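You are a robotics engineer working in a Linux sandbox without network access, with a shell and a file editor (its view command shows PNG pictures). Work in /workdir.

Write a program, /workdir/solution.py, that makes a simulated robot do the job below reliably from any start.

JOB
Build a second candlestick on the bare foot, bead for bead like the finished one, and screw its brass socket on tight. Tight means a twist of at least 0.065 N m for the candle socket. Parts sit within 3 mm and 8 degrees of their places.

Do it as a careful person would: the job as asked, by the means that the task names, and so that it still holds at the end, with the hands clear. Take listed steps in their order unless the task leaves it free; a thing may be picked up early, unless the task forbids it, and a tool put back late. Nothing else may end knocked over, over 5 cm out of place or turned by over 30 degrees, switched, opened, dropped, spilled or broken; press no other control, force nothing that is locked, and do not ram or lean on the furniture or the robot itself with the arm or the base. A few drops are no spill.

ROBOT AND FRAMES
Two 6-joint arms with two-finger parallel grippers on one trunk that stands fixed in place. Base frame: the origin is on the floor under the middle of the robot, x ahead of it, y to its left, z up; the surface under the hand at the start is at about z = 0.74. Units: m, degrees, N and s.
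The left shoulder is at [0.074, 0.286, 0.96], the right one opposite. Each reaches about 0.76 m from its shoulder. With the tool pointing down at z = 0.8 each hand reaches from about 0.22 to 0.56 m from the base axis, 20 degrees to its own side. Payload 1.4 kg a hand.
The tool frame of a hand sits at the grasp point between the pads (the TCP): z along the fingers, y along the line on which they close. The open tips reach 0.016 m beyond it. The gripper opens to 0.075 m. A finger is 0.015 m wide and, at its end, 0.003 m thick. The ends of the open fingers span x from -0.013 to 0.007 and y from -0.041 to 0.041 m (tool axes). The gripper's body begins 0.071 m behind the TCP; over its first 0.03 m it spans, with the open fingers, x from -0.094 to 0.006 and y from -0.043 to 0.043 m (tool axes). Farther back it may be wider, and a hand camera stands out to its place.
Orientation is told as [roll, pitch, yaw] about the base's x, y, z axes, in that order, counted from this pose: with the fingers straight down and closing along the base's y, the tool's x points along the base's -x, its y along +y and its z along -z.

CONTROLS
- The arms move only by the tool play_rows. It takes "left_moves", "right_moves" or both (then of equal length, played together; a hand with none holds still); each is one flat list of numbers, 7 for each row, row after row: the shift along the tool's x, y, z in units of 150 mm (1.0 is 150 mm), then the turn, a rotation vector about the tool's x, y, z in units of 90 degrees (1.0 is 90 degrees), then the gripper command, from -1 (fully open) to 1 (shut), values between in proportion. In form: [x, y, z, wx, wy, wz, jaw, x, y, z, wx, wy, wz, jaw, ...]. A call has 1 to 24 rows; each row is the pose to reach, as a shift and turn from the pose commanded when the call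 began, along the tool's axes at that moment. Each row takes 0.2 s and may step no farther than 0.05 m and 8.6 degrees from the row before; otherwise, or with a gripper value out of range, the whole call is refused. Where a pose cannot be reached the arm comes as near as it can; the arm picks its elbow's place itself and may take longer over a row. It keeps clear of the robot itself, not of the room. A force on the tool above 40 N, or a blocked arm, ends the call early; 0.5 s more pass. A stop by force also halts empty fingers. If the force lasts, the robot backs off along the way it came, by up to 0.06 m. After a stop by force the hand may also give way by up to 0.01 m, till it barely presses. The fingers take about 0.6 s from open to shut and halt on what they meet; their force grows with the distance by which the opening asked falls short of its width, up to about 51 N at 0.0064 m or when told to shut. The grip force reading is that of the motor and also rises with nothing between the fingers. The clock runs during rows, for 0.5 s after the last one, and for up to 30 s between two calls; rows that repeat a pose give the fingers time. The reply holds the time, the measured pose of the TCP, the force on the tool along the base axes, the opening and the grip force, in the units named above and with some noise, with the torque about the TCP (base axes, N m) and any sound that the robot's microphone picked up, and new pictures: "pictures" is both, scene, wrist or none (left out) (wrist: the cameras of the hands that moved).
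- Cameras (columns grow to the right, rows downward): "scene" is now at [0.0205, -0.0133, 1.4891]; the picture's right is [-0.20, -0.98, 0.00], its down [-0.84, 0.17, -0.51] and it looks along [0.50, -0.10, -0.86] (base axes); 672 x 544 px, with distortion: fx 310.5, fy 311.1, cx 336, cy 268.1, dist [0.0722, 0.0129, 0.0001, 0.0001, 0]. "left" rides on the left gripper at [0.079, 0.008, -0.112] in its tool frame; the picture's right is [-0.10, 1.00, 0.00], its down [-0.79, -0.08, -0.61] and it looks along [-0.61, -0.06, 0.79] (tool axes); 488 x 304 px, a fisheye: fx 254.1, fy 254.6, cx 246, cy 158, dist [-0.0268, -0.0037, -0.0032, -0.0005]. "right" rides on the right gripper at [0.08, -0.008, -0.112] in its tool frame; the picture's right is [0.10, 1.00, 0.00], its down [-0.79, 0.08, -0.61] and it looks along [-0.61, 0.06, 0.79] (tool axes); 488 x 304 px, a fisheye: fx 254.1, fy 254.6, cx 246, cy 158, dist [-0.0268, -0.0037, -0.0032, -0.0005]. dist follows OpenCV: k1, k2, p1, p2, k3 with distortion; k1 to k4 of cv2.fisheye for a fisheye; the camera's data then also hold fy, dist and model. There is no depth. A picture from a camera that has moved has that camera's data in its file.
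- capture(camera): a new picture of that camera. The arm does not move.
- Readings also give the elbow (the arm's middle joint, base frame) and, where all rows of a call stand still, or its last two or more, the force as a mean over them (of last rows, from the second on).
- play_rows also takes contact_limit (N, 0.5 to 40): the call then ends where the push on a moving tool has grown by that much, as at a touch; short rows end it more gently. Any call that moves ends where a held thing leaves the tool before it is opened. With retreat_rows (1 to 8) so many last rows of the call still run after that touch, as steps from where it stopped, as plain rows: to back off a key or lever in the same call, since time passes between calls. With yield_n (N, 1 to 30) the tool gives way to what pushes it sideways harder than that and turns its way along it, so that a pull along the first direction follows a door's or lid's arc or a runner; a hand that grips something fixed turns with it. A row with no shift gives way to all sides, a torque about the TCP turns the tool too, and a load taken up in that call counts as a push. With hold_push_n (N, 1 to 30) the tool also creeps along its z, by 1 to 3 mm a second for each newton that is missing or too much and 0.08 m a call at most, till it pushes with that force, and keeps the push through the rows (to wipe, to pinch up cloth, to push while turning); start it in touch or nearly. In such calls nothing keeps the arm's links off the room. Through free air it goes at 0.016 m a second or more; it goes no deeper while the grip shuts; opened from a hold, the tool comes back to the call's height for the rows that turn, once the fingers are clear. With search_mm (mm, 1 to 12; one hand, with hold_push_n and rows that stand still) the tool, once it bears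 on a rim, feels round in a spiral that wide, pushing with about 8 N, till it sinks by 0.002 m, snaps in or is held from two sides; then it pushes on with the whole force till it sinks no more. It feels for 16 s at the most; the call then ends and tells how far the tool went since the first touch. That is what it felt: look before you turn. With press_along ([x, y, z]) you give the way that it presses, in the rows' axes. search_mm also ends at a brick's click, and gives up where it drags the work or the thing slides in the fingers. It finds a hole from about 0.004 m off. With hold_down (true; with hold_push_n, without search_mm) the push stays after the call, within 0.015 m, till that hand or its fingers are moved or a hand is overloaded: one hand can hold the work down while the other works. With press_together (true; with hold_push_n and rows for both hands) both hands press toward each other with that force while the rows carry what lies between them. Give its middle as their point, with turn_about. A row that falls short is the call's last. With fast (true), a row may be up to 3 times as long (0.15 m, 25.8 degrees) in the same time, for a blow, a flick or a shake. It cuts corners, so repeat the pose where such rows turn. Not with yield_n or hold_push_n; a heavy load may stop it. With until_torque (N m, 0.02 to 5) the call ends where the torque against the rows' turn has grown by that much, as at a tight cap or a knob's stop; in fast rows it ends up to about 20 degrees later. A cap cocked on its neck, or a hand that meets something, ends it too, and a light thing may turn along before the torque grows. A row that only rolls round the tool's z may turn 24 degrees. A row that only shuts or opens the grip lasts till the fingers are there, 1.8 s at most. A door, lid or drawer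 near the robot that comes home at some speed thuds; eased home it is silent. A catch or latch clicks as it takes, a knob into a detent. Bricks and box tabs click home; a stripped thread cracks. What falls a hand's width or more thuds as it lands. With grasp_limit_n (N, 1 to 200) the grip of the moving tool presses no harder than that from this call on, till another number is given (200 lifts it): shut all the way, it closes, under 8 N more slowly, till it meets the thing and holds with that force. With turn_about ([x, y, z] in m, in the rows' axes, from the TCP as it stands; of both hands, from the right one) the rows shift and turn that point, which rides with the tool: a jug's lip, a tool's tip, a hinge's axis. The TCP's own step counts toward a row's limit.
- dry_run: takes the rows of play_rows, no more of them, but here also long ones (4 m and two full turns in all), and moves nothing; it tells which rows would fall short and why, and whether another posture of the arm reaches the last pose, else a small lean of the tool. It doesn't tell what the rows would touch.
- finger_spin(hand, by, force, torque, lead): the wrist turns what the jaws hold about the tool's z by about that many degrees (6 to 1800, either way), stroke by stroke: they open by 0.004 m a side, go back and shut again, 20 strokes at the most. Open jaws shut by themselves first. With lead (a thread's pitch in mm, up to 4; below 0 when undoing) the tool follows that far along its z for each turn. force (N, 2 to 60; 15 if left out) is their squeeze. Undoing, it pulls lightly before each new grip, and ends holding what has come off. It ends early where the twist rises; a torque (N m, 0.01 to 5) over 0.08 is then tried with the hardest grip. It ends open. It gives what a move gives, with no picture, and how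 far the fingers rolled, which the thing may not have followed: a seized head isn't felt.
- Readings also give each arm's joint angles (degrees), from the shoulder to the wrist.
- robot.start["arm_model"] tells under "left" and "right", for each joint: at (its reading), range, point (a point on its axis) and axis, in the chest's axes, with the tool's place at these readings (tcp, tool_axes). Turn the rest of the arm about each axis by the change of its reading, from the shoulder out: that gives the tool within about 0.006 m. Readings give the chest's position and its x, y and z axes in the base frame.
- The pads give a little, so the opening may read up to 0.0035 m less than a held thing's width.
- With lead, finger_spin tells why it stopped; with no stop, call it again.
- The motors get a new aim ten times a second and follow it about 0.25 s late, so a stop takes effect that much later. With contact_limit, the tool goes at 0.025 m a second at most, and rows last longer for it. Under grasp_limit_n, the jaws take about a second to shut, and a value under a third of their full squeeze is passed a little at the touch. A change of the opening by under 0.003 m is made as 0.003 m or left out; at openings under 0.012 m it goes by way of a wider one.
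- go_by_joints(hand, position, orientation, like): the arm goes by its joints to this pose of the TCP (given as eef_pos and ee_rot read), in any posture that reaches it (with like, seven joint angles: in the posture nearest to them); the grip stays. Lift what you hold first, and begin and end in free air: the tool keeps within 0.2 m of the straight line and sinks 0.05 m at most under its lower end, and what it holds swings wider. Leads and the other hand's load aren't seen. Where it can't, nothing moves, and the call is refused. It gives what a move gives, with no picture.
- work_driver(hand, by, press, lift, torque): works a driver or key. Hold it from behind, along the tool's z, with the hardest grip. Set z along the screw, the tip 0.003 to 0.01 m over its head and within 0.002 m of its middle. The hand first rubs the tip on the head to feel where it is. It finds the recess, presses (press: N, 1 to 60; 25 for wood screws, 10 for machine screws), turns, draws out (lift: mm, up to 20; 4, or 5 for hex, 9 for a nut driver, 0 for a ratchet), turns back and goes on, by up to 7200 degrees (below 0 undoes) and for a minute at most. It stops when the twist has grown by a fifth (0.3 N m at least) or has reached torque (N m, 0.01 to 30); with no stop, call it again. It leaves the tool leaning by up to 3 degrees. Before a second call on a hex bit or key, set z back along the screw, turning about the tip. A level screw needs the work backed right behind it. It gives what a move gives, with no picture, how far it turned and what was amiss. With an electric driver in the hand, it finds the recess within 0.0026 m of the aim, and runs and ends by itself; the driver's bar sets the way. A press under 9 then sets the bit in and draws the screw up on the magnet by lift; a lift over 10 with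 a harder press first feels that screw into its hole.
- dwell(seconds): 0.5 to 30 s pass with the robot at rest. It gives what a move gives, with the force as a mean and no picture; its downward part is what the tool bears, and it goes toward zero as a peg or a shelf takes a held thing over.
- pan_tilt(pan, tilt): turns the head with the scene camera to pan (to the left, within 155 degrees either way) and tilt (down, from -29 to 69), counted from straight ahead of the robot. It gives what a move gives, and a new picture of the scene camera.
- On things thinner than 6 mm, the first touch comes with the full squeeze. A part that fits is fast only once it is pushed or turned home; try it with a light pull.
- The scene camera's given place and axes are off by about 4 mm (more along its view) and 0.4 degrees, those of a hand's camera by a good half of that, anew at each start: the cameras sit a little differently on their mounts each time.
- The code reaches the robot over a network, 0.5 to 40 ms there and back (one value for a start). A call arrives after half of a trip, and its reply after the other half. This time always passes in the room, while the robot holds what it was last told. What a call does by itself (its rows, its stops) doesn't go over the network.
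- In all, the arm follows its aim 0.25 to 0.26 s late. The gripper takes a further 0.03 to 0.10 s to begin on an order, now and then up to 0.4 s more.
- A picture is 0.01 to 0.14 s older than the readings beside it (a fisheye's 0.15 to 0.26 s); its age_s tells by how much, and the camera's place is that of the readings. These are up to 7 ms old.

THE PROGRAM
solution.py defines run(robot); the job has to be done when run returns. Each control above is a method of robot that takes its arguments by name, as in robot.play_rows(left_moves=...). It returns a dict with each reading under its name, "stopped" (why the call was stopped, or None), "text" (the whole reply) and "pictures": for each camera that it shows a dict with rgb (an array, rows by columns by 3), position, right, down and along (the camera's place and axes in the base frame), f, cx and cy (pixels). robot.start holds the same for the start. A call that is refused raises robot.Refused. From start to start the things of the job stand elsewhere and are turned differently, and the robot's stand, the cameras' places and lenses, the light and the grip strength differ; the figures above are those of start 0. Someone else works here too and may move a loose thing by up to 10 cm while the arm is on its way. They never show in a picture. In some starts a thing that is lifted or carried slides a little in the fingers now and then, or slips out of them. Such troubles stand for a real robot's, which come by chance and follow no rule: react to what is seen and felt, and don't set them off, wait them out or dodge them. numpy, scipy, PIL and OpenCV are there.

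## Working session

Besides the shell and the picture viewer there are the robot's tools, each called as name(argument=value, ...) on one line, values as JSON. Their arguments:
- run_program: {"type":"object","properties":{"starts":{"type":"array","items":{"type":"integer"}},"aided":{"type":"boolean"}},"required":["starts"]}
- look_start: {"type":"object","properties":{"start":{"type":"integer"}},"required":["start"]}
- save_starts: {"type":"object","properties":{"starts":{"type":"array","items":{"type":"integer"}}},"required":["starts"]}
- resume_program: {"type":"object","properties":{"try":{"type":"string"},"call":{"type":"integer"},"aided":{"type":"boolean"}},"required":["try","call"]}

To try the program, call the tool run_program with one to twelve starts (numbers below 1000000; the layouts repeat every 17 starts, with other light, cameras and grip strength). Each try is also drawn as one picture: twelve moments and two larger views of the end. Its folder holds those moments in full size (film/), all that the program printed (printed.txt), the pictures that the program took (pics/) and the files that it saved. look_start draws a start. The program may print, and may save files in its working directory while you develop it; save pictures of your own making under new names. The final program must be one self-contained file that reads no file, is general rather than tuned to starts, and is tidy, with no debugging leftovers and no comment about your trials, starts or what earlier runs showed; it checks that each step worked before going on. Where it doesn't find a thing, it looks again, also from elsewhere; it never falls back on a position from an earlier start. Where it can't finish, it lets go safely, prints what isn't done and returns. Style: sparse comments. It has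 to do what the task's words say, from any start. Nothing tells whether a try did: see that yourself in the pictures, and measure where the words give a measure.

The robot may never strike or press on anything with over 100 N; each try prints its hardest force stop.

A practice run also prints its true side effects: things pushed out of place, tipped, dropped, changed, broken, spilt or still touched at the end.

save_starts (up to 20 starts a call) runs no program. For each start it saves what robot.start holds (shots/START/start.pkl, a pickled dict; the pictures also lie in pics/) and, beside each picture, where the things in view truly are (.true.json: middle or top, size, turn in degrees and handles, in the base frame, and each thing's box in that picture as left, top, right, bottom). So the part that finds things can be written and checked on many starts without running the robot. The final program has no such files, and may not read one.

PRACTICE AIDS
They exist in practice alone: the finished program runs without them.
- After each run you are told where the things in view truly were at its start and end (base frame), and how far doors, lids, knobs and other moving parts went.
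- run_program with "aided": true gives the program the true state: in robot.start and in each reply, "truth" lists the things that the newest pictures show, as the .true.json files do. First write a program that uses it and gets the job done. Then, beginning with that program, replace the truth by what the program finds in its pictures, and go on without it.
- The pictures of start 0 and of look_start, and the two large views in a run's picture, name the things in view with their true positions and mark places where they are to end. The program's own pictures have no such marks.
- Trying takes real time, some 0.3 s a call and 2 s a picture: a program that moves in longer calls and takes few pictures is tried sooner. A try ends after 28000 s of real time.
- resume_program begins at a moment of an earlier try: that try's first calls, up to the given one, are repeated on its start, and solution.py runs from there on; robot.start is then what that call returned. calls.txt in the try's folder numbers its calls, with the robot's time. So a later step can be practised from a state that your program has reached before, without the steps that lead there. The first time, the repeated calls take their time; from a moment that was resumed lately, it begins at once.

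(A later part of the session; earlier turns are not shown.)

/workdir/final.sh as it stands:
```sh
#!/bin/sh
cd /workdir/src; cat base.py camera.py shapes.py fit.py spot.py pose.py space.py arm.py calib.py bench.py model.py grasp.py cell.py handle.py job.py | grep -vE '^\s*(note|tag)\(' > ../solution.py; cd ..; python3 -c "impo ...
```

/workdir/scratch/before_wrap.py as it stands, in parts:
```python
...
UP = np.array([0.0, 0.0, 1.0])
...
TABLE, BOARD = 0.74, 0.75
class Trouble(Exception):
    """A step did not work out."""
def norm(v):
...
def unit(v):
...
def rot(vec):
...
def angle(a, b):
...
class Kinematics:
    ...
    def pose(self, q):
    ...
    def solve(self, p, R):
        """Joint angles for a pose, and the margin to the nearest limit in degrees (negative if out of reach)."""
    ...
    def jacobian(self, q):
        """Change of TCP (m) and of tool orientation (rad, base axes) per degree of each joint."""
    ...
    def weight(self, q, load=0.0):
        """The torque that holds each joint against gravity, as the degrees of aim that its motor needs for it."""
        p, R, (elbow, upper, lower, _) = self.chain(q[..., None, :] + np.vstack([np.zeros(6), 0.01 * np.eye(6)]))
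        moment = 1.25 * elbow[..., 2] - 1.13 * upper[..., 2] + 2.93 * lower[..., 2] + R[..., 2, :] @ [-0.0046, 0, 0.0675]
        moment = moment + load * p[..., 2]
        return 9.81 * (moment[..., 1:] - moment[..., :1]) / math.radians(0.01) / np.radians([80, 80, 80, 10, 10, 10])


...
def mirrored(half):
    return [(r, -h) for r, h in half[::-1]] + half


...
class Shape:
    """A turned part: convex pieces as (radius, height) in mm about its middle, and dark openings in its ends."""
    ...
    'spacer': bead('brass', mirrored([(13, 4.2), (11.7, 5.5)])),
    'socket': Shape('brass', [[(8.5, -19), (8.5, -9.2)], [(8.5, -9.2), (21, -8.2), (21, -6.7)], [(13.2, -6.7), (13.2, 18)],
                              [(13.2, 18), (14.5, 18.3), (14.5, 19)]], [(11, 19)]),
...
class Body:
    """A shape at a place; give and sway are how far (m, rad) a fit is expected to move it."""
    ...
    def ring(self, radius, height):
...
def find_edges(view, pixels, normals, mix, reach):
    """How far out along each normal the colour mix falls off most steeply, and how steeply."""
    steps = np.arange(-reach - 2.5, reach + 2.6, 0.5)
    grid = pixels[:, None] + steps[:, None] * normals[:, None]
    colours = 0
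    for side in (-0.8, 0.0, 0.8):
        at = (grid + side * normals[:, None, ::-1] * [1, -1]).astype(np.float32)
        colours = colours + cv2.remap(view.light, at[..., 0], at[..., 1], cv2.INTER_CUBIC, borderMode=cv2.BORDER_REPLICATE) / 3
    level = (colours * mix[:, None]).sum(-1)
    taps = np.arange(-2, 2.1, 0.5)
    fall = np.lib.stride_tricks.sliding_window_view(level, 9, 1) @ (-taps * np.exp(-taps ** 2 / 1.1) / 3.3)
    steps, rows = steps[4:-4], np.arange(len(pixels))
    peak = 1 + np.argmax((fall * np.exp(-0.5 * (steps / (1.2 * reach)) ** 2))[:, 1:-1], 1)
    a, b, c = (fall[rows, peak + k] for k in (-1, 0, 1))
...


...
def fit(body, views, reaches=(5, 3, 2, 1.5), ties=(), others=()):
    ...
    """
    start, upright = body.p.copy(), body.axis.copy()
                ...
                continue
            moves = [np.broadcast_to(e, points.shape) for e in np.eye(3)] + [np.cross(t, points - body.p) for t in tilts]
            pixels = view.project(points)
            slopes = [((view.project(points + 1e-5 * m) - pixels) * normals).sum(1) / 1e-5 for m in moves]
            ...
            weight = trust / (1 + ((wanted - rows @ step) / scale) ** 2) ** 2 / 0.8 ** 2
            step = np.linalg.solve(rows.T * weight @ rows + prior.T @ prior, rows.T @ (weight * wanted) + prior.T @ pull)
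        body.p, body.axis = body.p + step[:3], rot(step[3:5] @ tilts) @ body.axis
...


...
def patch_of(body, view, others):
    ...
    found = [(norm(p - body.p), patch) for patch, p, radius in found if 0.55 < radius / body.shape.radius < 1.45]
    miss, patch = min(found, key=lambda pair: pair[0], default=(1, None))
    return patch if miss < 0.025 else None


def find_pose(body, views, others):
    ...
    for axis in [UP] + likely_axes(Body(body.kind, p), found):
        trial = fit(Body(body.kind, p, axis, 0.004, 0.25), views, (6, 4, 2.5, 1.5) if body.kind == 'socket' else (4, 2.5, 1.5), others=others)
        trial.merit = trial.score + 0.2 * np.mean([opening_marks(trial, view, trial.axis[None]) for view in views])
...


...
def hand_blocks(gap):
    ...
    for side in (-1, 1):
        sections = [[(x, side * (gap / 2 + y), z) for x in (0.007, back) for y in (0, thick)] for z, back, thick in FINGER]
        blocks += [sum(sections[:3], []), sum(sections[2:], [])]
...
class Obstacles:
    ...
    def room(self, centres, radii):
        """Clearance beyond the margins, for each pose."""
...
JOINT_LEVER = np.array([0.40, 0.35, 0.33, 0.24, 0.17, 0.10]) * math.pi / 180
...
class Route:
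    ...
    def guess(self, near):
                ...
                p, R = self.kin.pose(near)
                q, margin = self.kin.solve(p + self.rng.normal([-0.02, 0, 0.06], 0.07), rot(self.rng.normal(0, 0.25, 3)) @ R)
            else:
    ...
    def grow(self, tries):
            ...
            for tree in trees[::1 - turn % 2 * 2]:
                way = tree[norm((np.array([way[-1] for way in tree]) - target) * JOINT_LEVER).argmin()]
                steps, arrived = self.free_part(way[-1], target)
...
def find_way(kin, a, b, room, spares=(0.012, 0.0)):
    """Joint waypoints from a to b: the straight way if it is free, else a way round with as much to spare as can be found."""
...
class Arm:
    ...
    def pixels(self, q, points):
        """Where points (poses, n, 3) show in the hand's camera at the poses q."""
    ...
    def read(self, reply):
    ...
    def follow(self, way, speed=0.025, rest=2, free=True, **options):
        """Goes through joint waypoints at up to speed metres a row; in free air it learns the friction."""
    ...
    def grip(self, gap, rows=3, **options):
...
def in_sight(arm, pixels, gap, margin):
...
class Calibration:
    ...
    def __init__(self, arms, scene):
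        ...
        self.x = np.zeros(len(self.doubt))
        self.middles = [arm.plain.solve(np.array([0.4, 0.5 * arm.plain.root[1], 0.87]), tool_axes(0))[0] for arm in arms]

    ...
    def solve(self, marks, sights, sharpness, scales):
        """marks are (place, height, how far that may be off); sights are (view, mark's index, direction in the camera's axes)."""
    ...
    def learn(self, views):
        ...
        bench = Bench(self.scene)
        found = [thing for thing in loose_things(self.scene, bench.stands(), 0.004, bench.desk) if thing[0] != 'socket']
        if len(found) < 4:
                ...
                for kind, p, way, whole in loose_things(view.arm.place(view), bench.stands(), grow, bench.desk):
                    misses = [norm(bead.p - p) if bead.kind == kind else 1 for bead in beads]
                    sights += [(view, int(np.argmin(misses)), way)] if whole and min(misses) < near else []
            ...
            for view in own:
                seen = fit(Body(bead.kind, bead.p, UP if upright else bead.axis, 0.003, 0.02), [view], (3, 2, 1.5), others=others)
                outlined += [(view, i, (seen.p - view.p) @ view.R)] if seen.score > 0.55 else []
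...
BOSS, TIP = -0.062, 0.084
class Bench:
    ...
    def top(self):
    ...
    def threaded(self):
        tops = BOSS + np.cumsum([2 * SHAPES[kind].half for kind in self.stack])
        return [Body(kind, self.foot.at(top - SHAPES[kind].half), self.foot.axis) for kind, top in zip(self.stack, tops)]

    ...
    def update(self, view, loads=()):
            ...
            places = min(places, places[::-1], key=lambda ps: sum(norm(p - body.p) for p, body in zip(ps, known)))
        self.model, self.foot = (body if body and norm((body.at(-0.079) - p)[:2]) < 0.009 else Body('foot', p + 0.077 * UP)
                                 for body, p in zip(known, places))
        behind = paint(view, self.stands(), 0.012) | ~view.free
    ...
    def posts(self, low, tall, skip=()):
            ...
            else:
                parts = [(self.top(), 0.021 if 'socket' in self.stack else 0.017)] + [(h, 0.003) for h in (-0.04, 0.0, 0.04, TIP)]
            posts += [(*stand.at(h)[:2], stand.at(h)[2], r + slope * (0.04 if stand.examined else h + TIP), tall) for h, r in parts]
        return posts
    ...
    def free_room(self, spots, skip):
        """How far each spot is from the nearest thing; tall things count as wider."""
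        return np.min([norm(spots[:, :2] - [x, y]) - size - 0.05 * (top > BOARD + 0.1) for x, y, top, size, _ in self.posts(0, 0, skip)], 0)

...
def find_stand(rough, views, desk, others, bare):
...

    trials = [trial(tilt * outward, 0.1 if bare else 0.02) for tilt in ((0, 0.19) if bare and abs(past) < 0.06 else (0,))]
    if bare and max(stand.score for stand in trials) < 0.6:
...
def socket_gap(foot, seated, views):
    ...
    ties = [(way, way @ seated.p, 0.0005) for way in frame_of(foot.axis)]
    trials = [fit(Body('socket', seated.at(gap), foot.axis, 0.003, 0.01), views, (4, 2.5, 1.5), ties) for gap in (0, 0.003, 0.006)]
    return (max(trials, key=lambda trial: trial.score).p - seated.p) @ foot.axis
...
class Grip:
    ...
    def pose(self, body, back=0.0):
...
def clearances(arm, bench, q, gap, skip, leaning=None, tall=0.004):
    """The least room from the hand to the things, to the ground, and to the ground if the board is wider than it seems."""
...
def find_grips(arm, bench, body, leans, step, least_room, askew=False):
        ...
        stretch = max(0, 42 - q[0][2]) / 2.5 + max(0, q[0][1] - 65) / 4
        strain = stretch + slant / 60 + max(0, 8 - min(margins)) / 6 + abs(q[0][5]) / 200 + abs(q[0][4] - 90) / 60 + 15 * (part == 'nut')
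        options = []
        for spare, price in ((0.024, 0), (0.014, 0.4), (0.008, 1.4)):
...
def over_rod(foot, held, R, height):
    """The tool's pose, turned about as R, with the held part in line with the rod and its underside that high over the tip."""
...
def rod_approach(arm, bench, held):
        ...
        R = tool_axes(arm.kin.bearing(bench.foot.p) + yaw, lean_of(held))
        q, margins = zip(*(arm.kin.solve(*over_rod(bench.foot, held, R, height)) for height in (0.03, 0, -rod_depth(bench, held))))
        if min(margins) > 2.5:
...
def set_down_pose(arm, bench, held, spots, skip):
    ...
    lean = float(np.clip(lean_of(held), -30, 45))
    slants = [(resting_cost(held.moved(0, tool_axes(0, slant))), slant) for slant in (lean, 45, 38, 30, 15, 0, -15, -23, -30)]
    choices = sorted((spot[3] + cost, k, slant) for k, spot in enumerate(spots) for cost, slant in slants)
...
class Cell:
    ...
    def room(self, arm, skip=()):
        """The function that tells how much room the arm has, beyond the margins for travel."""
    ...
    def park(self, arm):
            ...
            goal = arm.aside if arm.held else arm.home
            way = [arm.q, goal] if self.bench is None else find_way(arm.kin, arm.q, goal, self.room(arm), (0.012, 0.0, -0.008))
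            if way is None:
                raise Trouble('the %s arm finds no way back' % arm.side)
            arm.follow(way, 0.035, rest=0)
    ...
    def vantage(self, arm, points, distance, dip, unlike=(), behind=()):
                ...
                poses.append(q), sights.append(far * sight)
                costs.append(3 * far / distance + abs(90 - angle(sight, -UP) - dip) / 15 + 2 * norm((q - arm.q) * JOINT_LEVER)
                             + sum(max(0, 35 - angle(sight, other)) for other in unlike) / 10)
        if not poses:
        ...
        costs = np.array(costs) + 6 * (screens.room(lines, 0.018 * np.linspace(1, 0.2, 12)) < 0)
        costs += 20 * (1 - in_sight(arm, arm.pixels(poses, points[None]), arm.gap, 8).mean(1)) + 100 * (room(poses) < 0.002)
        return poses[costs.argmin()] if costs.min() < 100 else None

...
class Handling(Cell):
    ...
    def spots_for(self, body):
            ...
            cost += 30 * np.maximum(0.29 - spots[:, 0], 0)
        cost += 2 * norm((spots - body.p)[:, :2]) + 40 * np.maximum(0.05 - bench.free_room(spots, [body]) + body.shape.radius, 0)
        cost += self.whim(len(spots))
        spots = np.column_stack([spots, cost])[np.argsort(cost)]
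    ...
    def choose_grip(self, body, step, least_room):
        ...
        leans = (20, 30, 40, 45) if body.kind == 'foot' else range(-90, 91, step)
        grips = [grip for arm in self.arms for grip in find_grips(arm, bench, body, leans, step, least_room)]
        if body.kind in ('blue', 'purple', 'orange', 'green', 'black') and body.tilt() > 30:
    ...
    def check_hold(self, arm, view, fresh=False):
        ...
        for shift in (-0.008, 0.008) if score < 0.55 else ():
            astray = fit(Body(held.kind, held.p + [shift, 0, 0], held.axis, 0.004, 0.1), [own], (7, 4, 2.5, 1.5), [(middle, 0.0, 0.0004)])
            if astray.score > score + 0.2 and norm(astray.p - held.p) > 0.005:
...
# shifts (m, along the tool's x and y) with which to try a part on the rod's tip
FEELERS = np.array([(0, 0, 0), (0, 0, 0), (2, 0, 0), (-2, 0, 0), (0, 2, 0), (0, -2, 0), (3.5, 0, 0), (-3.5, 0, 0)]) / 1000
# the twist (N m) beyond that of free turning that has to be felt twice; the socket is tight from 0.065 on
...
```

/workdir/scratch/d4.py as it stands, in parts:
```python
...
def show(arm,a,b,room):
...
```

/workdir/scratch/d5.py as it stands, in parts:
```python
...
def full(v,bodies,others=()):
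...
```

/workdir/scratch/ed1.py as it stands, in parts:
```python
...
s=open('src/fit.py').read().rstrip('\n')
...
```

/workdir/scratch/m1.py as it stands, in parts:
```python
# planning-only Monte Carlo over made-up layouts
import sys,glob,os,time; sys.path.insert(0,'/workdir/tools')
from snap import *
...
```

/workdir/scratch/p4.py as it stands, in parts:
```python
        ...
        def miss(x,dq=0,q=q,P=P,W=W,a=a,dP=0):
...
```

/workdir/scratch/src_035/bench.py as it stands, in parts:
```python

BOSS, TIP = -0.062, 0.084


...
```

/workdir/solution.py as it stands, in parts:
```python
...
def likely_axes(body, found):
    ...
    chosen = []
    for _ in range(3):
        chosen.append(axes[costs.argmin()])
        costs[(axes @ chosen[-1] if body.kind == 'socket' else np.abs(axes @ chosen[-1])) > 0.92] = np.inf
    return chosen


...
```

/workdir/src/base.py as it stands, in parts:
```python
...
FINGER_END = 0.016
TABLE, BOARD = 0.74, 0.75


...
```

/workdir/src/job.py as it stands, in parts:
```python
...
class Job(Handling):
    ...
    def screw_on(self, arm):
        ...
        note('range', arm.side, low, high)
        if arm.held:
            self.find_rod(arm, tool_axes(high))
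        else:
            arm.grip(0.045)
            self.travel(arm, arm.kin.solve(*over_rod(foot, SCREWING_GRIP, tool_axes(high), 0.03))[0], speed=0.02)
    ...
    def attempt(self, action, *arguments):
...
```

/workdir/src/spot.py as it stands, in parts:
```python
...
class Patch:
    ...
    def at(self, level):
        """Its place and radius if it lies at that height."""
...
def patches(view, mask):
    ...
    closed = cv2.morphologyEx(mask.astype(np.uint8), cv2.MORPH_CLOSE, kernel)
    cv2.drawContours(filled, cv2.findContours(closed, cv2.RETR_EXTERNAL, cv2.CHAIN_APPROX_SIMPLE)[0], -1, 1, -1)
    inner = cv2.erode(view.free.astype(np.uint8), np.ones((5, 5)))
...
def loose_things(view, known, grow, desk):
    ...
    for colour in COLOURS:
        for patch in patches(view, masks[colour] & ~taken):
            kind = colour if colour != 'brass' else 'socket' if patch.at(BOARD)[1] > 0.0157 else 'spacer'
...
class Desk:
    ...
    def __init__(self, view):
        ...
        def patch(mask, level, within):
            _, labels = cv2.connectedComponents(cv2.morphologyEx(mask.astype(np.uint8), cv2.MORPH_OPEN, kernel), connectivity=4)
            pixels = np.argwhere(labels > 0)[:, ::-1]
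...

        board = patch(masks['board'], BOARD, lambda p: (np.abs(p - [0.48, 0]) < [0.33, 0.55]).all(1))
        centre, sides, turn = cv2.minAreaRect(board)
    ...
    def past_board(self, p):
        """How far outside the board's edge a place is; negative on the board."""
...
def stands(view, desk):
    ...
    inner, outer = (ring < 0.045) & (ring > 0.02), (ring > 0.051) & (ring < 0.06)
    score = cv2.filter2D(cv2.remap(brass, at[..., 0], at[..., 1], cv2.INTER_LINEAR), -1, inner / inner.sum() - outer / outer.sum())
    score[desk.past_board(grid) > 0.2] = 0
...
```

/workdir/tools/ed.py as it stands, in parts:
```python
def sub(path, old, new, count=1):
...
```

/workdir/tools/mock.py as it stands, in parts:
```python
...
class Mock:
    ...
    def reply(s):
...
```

```bash
cd /workdir; cat > scratch/wrap.py <<'E'
# (file, line): break before this text, continuation aligned with the innermost open bracket; or a full replacement
import re
B={('shapes.py',45):None,
('fit.py',12):'borderMode=',('fit.py',72):'rows.T @ (weight * wanted)',('spot.py',64):'cv2.RETR_EXTERNAL',('spot.py',106):'connectivity=4',
('spot.py',119):'lambda p:',('spot.py',141):'inner / inner.sum()',('pose.py',48):'for patch in patches',('pose.py',65):'(6, 4, 2.5, 1.5) if',
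('space.py',12):'for z, back',('space.py',100):'rot(self.rng',('calib.py',74):'for arm in arms',('calib.py',128):'for bead in beads',
('calib.py',134):'key=lambda',('calib.py',140):'[view], (3',('bench.py',19):'for kind, top',('bench.py',63):'for r, h in',('bench.py',68):'for h, r in',
('bench.py',86):'for x, y, top',('model.py',14):'for tilt in',('model.py',17):'for way in',('model.py',67):'for gap in',('grasp.py',102):'for height in',
('grasp.py',121):'for slant in',('handle.py',68):'for thing in',('handle.py',87):'for grip in find',('handle.py',183):'[own], (7',('job.py',4):'(3.5, 0, 0), (-3.5',
}
R={('base.py',156):'''        moment = 1.25 * elbow[..., 2] - 1.13 * upper[..., 2] + 2.93 * lower[..., 2]
        moment += R[..., 2, :] @ [-0.0046, 0, 0.0675]''',
('shapes.py',45):'''    'socket': Shape('brass', [[(8.5, -19), (8.5, -9.2)], [(8.5, -9.2), (21, -8.2), (21, -6.7)],''',
('shapes.py',46):'''                              [(13.2, -6.7), (13.2, 18)], [(13.2, 18), (14.5, 18.3), (14.5, 19)]], [(11, 19)]),''',
('fit.py',55):'''            moves = [np.broadcast_to(e, points.shape) for e in np.eye(3)]
            moves += [np.cross(t, points - body.p) for t in tilts]''',
('spot.py',137):'''    xs, ys = np.meshgrid(np.arange(0.16, 0.8, 0.003), np.arange(-0.55, 0.55, 0.003), indexing='ij')
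    grid = np.stack([xs, ys, np.full(xs.shape, TABLE + 0.012)], -1)''',
('space.py',33):'''    plate = [[*p, 0.011] for p in body.ring(0.039, -0.077)[::4]]
    return np.array(plate + [[*body.at(h), 0.018] for h in (-0.066, -0.04, -0.01)])''',
('space.py',50):'''        self.posts = np.array(posts, float).reshape(-1, 5)
        self.balls, self.ground, self.off_trunk = balls, ground, off_trunk''',
('space.py',61):'''            apart = np.where((out > 0) & (over > 0), np.hypot(out, over), np.maximum(out, over))
            gaps = np.minimum(gaps, apart - margin)''',
('space.py',132):'''    """Joint waypoints from a to b: the straight way if it is free, else a way round with the most room to spare."""''',
('arm.py',108):'''                why = (reply['stopped'] or 'out of reach').split(';')[0]
                raise Trouble('the %s arm was stopped: %s' % (self.side, why))''',
('calib.py',3):'''# usual size and spread of the errors of the joint readings, the arm's root and the camera's mount (degrees, mm)''',
('calib.py',68):'''    """Fits the arms' errors, the scene camera's place and the marks' places to the directions in which these show."""''',
('calib.py',83):'''        """Marks are (place, height, its doubt); sights are (view, mark's index, direction in the camera's axes)."""''',
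('calib.py',97):'''                off = unit(((points[index] - p)[:, None] @ R)[:, 0]) - ways
                parts.append(off[:, :2].ravel() / (sharpness if arm else 0.003))''',
('bench.py',36):'''        self.model, self.foot = (body if body and norm((body.at(-0.079) - p)[:2]) < 0.009
                                 else Body('foot', p + 0.077 * UP) for body, p in zip(known, places))''',
('bench.py',37):None,
('bench.py',67):'''                parts = [(self.top(), 0.021 if 'socket' in self.stack else 0.017)]
                parts += [(h, 0.003) for h in (-0.04, 0.0, 0.04, TIP)]''',
('bench.py',99):'''        off_board = np.hypot(np.maximum(self.desk.past_board(points) - margin, 0), np.maximum(z - BOARD, 0))
        gap = np.minimum(z - TABLE, off_board)''',
('model.py',22):'''    """For each colour, its share of the left, middle and right of a stand's front, by millimetres from the boss up."""''',
('grasp.py',5):'''# where a part is taken: its width there, the height over its middle, the room below, the fingertips' greatest depth''',
('grasp.py',45):'''    """The least room from the hand to the things, to the ground, and to the ground with a slightly wider board."""''',
('grasp.py',71):'''        strain = stretch + slant / 60 + max(0, 8 - min(margins)) / 6 + abs(q[0][5]) / 200 + abs(q[0][4] - 90) / 60
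        strain += 15 * (part == 'nut')''',
('grasp.py',77):'''                lacks = np.maximum([0.01 - room, 0.001 - room, 0.001 - floor, min(floor, 0.001) - edge], 0)
                tightness = lacks @ [330, 1000, 1000, 400]''',
('grasp.py',86):'''    """The tool's pose, turned about as R, with the held part in line with the rod and that high over its tip."""''',
('grasp.py',106):'''                strain = max(0, 8 - min(margins)) / 4 + abs(yaw) / 120 + abs(q[1][4] - 90) / 30
                ways.append((strain + max(0, 0.02 - room) / 0.01, R))''',
('cell.py',57):'''            way = [arm.q, goal]
            if self.bench:
                way = find_way(arm.kin, arm.q, goal, self.room(arm), (0.012, 0.0, -0.008))''',
('cell.py',116):'''                costs.append(3 * far / distance + abs(90 - angle(sight, -UP) - dip) / 15
                             + 2 * norm((q - arm.q) * JOINT_LEVER)''',
('cell.py',124):'''        costs += 20 * (1 - in_sight(arm, arm.pixels(poses, points[None]), arm.gap, 8).mean(1))
        costs += 100 * (room(poses) < 0.002)''',
('cell.py',130):'''            rings = [body.ring(0.03, -0.08)] + [body.ring(0.012, h) for h in np.linspace(-0.05, 0.11, 6)]
            points = np.vstack(rings)[::18]''',
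('handle.py',73):'''        cost += 2 * norm((spots - body.p)[:, :2])
        cost += 40 * np.maximum(0.05 - bench.free_room(spots, [body]) + body.shape.radius, 0)''',
('handle.py',116):'''        room = clearances(arm, bench, [arm.kin.solve(*grip.pose(body))[0]], grip.gap, [body])[0]
        if room < min(grip.room - 0.002, -0.003):''',
('job.py',50):'''        """Measures the held part and the rod in one picture; gives the way from the part's bore to the rod's tip."""''',
('job.py',65):'''        shoulder = (miss[2] - 0.011) / arm.kin.jacobian(above)[2, 1]
        arm.follow([above, above + [0, shoulder, 0, 0, 0, 0]], 0.003, free=False)''',
('job.py',76):'''        height = next((h for h in (0.055, 0.042) if arm.kin.solve(*over_rod(foot, held, R, h))[1] > 2), 0.03)''',
('job.py',236):'''            rest = ', and still to go on are ' + ', '.join(missing) if missing else ''
            print('Not done: the socket is not tight%s.' % rest)''',
}
for f in {k[0] for k in [*B,*R]}:
    L=open('src/'+f).read().split('\n'); out=[]
    for i,l in enumerate(L,1):
        if (f,i) in R:
            if R[f,i] is not None: out.append(R[f,i])
        elif B.get((f,i)):
            k=l.rindex(B[f,i]); st=[]
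            for j,c in enumerate(l[:k]):
                if c in '([{': st.append(j)
                if c in ')]}': st.pop()
            out+= [l[:k].rstrip(),' '*(st[-1]+1)+l[k:]]
        else: out.append(l)
    open('src/'+f,'w').write('\n'.join(out))
E
cp -r src scratch/src_036; python3 scratch/wrap.py; ./final.sh; python3 - <<'E'
import ast,difflib
a,b=(ast.unparse(ast.parse(open(f).read())).split('\n') for f in ('/workdir/scratch/before_wrap.py','/workdir/solution.py'))
for l in difflib.unified_diff(a,b,n=0,lineterm=''):
    if l[:2]!='@@' and '"""' not in l: print(l[0],l[1:].strip()[:170])
E
awk 'length>120' solution.py
```

```text
2123 lines; >120: 0 >130: 0 max 120
2fdfa0dc41972d3fe25f6777f565f473  solution.py
- --
+ ++
- moment = 1.25 * elbow[..., 2] - 1.13 * upper[..., 2] + 2.93 * lower[..., 2] + R[..., 2, :] @ [-0.0046, 0, 0.0675]
+ moment = 1.25 * elbow[..., 2] - 1.13 * upper[..., 2] + 2.93 * lower[..., 2]
+ moment += R[..., 2, :] @ [-0.0046, 0, 0.0675]
- moves = [np.broadcast_to(e, points.shape) for e in np.eye(3)] + [np.cross(t, points - body.p) for t in tilts]
+ moves = [np.broadcast_to(e, points.shape) for e in np.eye(3)]
+ moves += [np.cross(t, points - body.p) for t in tilts]
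- grid = np.stack(np.meshgrid(np.arange(0.16, 0.8, 0.003), np.arange(-0.55, 0.55, 0.003), [TABLE + 0.012], indexing='ij'), -1)[:, :, 0]
+ xs, ys = np.meshgrid(np.arange(0.16, 0.8, 0.003), np.arange(-0.55, 0.55, 0.003), indexing='ij')
+ grid = np.stack([xs, ys, np.full(xs.shape, TABLE + 0.012)], -1)
- return np.array([[*p, 0.011] for p in body.ring(0.039, -0.077)[::4]] + [[*body.at(h), 0.018] for h in (-0.066, -0.04, -0.01)])
+ plate = [[*p, 0.011] for p in body.ring(0.039, -0.077)[::4]]
+ return np.array(plate + [[*body.at(h), 0.018] for h in (-0.066, -0.04, -0.01)])
- self.posts, self.balls, self.ground, self.off_trunk = (np.array(posts, float).reshape(-1, 5), balls, ground, off_trunk)
+ self.posts = np.array(posts, float).reshape(-1, 5)
+ self.balls, self.ground, self.off_trunk = (balls, ground, off_trunk)
- gaps = np.minimum(gaps, np.where((out > 0) & (over > 0), np.hypot(out, over), np.maximum(out, over)) - margin)
+ apart = np.where((out > 0) & (over > 0), np.hypot(out, over), np.maximum(out, over))
+ gaps = np.minimum(gaps, apart - margin)
- raise Trouble('the %s arm was stopped: %s' % (self.side, (reply['stopped'] or 'out of reach').split(';')[0]))
+ why = (reply['stopped'] or 'out of reach').split(';')[0]
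+ raise Trouble('the %s arm was stopped: %s' % (self.side, why))
- parts.append((unit(((points[index] - p)[:, None] @ R)[:, 0]) - ways)[:, :2].ravel() / (sharpness if arm else 0.003))
+ off = unit(((points[index] - p)[:, None] @ R)[:, 0]) - ways
+ parts.append(off[:, :2].ravel() / (sharpness if arm else 0.003))
- parts = [(self.top(), 0.021 if 'socket' in self.stack else 0.017)] + [(h, 0.003) for h in (-0.04, 0.0, 0.04, TIP)]
+ parts = [(self.top(), 0.021 if 'socket' in self.stack else 0.017)]
+ parts += [(h, 0.003) for h in (-0.04, 0.0, 0.04, TIP)]
- gap = np.minimum(z - TABLE, np.hypot(np.maximum(self.desk.past_board(points) - margin, 0), np.maximum(z - BOARD, 0)))
+ off_board = np.hypot(np.maximum(self.desk.past_board(points) - margin, 0), np.maximum(z - BOARD, 0))
+ gap = np.minimum(z - TABLE, off_board)
- strain = stretch + slant / 60 + max(0, 8 - min(margins)) / 6 + abs(q[0][5]) / 200 + abs(q[0][4] - 90) / 60 + 15 * (part == 'nut')
+ strain = stretch + slant / 60 + max(0, 8 - min(margins)) / 6 + abs(q[0][5]) / 200 + abs(q[0][4] - 90) / 60
+ strain += 15 * (part == 'nut')
- tightness = np.maximum([0.01 - room, 0.001 - room, 0.001 - floor, min(floor, 0.001) - edge], 0) @ [330, 1000, 1000, 400]
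+ lacks = np.maximum([0.01 - room, 0.001 - room, 0.001 - floor, min(floor, 0.001) - edge], 0)
+ tightness = lacks @ [330, 1000, 1000, 400]
- ways.append((max(0, 8 - min(margins)) / 4 + abs(yaw) / 120 + abs(q[1][4] - 90) / 30 + max(0, 0.02 - room) / 0.01, R))
+ strain = max(0, 8 - min(margins)) / 4 + abs(yaw) / 120 + abs(q[1][4] - 90) / 30
+ ways.append((strain + max(0, 0.02 - room) / 0.01, R))
- way = [arm.q, goal] if self.bench is None else find_way(arm.kin, arm.q, goal, self.room(arm), (0.012, 0.0, -0.008))
+ way = [arm.q, goal]
+ if self.bench:
+ way = find_way(arm.kin, arm.q, goal, self.room(arm), (0.012, 0.0, -0.008))
- costs += 20 * (1 - in_sight(arm, arm.pixels(poses, points[None]), arm.gap, 8).mean(1)) + 100 * (room(poses) < 0.002)
+ costs += 20 * (1 - in_sight(arm, arm.pixels(poses, points[None]), arm.gap, 8).mean(1))
+ costs += 100 * (room(poses) < 0.002)
- points = np.vstack([body.ring(0.03, -0.08)[::18]] + [body.ring(0.012, h)[::18] for h in np.linspace(-0.05, 0.11, 6)])
+ rings = [body.ring(0.03, -0.08)] + [body.ring(0.012, h) for h in np.linspace(-0.05, 0.11, 6)]
+ points = np.vstack(rings)[::18]
- cost += 2 * norm((spots - body.p)[:, :2]) + 40 * np.maximum(0.05 - bench.free_room(spots, [body]) + body.shape.radius, 0)
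+ cost += 2 * norm((spots - body.p)[:, :2])
+ cost += 40 * np.maximum(0.05 - bench.free_room(spots, [body]) + body.shape.radius, 0)
- if clearances(arm, bench, [arm.kin.solve(*grip.pose(body))[0]], grip.gap, [body])[0] < min(grip.room - 0.002, -0.003):
+ room = clearances(arm, bench, [arm.kin.solve(*grip.pose(body))[0]], grip.gap, [body])[0]
+ if room < min(grip.room - 0.002, -0.003):
- arm.follow([above, above + [0, (miss[2] - 0.011) / arm.kin.jacobian(above)[2, 1], 0, 0, 0, 0]], 0.003, free=False)
+ shoulder = (miss[2] - 0.011) / arm.kin.jacobian(above)[2, 1]
+ arm.follow([above, above + [0, shoulder, 0, 0, 0, 0]], 0.003, free=False)
- height = next((height for height in (0.055, 0.042) if arm.kin.solve(*over_rod(foot, held, R, height))[1] > 2), 0.03)
+ height = next((h for h in (0.055, 0.042) if arm.kin.solve(*over_rod(foot, held, R, h))[1] > 2), 0.03)
- print('Not done: the socket is not tight%s.' % (', and still to go on are ' + ', '.join(missing) if missing else ''))
+ rest = ', and still to go on are ' + ', '.join(missing) if missing else ''
+ print('Not done: the socket is not tight%s.' % rest)
```

```bash
cd /workdir; python3 - <<'E'
import sys; sys.path.insert(0,'/workdir/tools')
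from ed import sub
sub('base.py','TABLE, BOARD = 0.74, 0.75\n','TABLE, BOARD = 0.74, 0.75  # heights of the work top and of the board on it\n')
sub('bench.py','BOSS, TIP = -0.062, 0.084\n',"BOSS, TIP = -0.062, 0.084  # heights of the first bead's seat and of the rod's tip over a foot's middle\n")
sub('job.py','''            if arm.held:
                self.attempt(self.set_down, arm)
            self.attempt(self.park, arm)
''','''            for _ in range(3):
                if arm.held:
                    self.attempt(self.set_down, arm)
            self.attempt(self.park, arm)
''')
E
./final.sh; grep -nE "note|tag\(|truth|pickle|open\(|traceback|versus" solution.py; cp solution.py scratch/final1.py
```

```text
2124 lines; >120: 0 >130: 0 max 120
c7915f96c4814e3d70249fb9e127fac2  solution.py
6:Lengths are in metres and angles in degrees unless noted.
```

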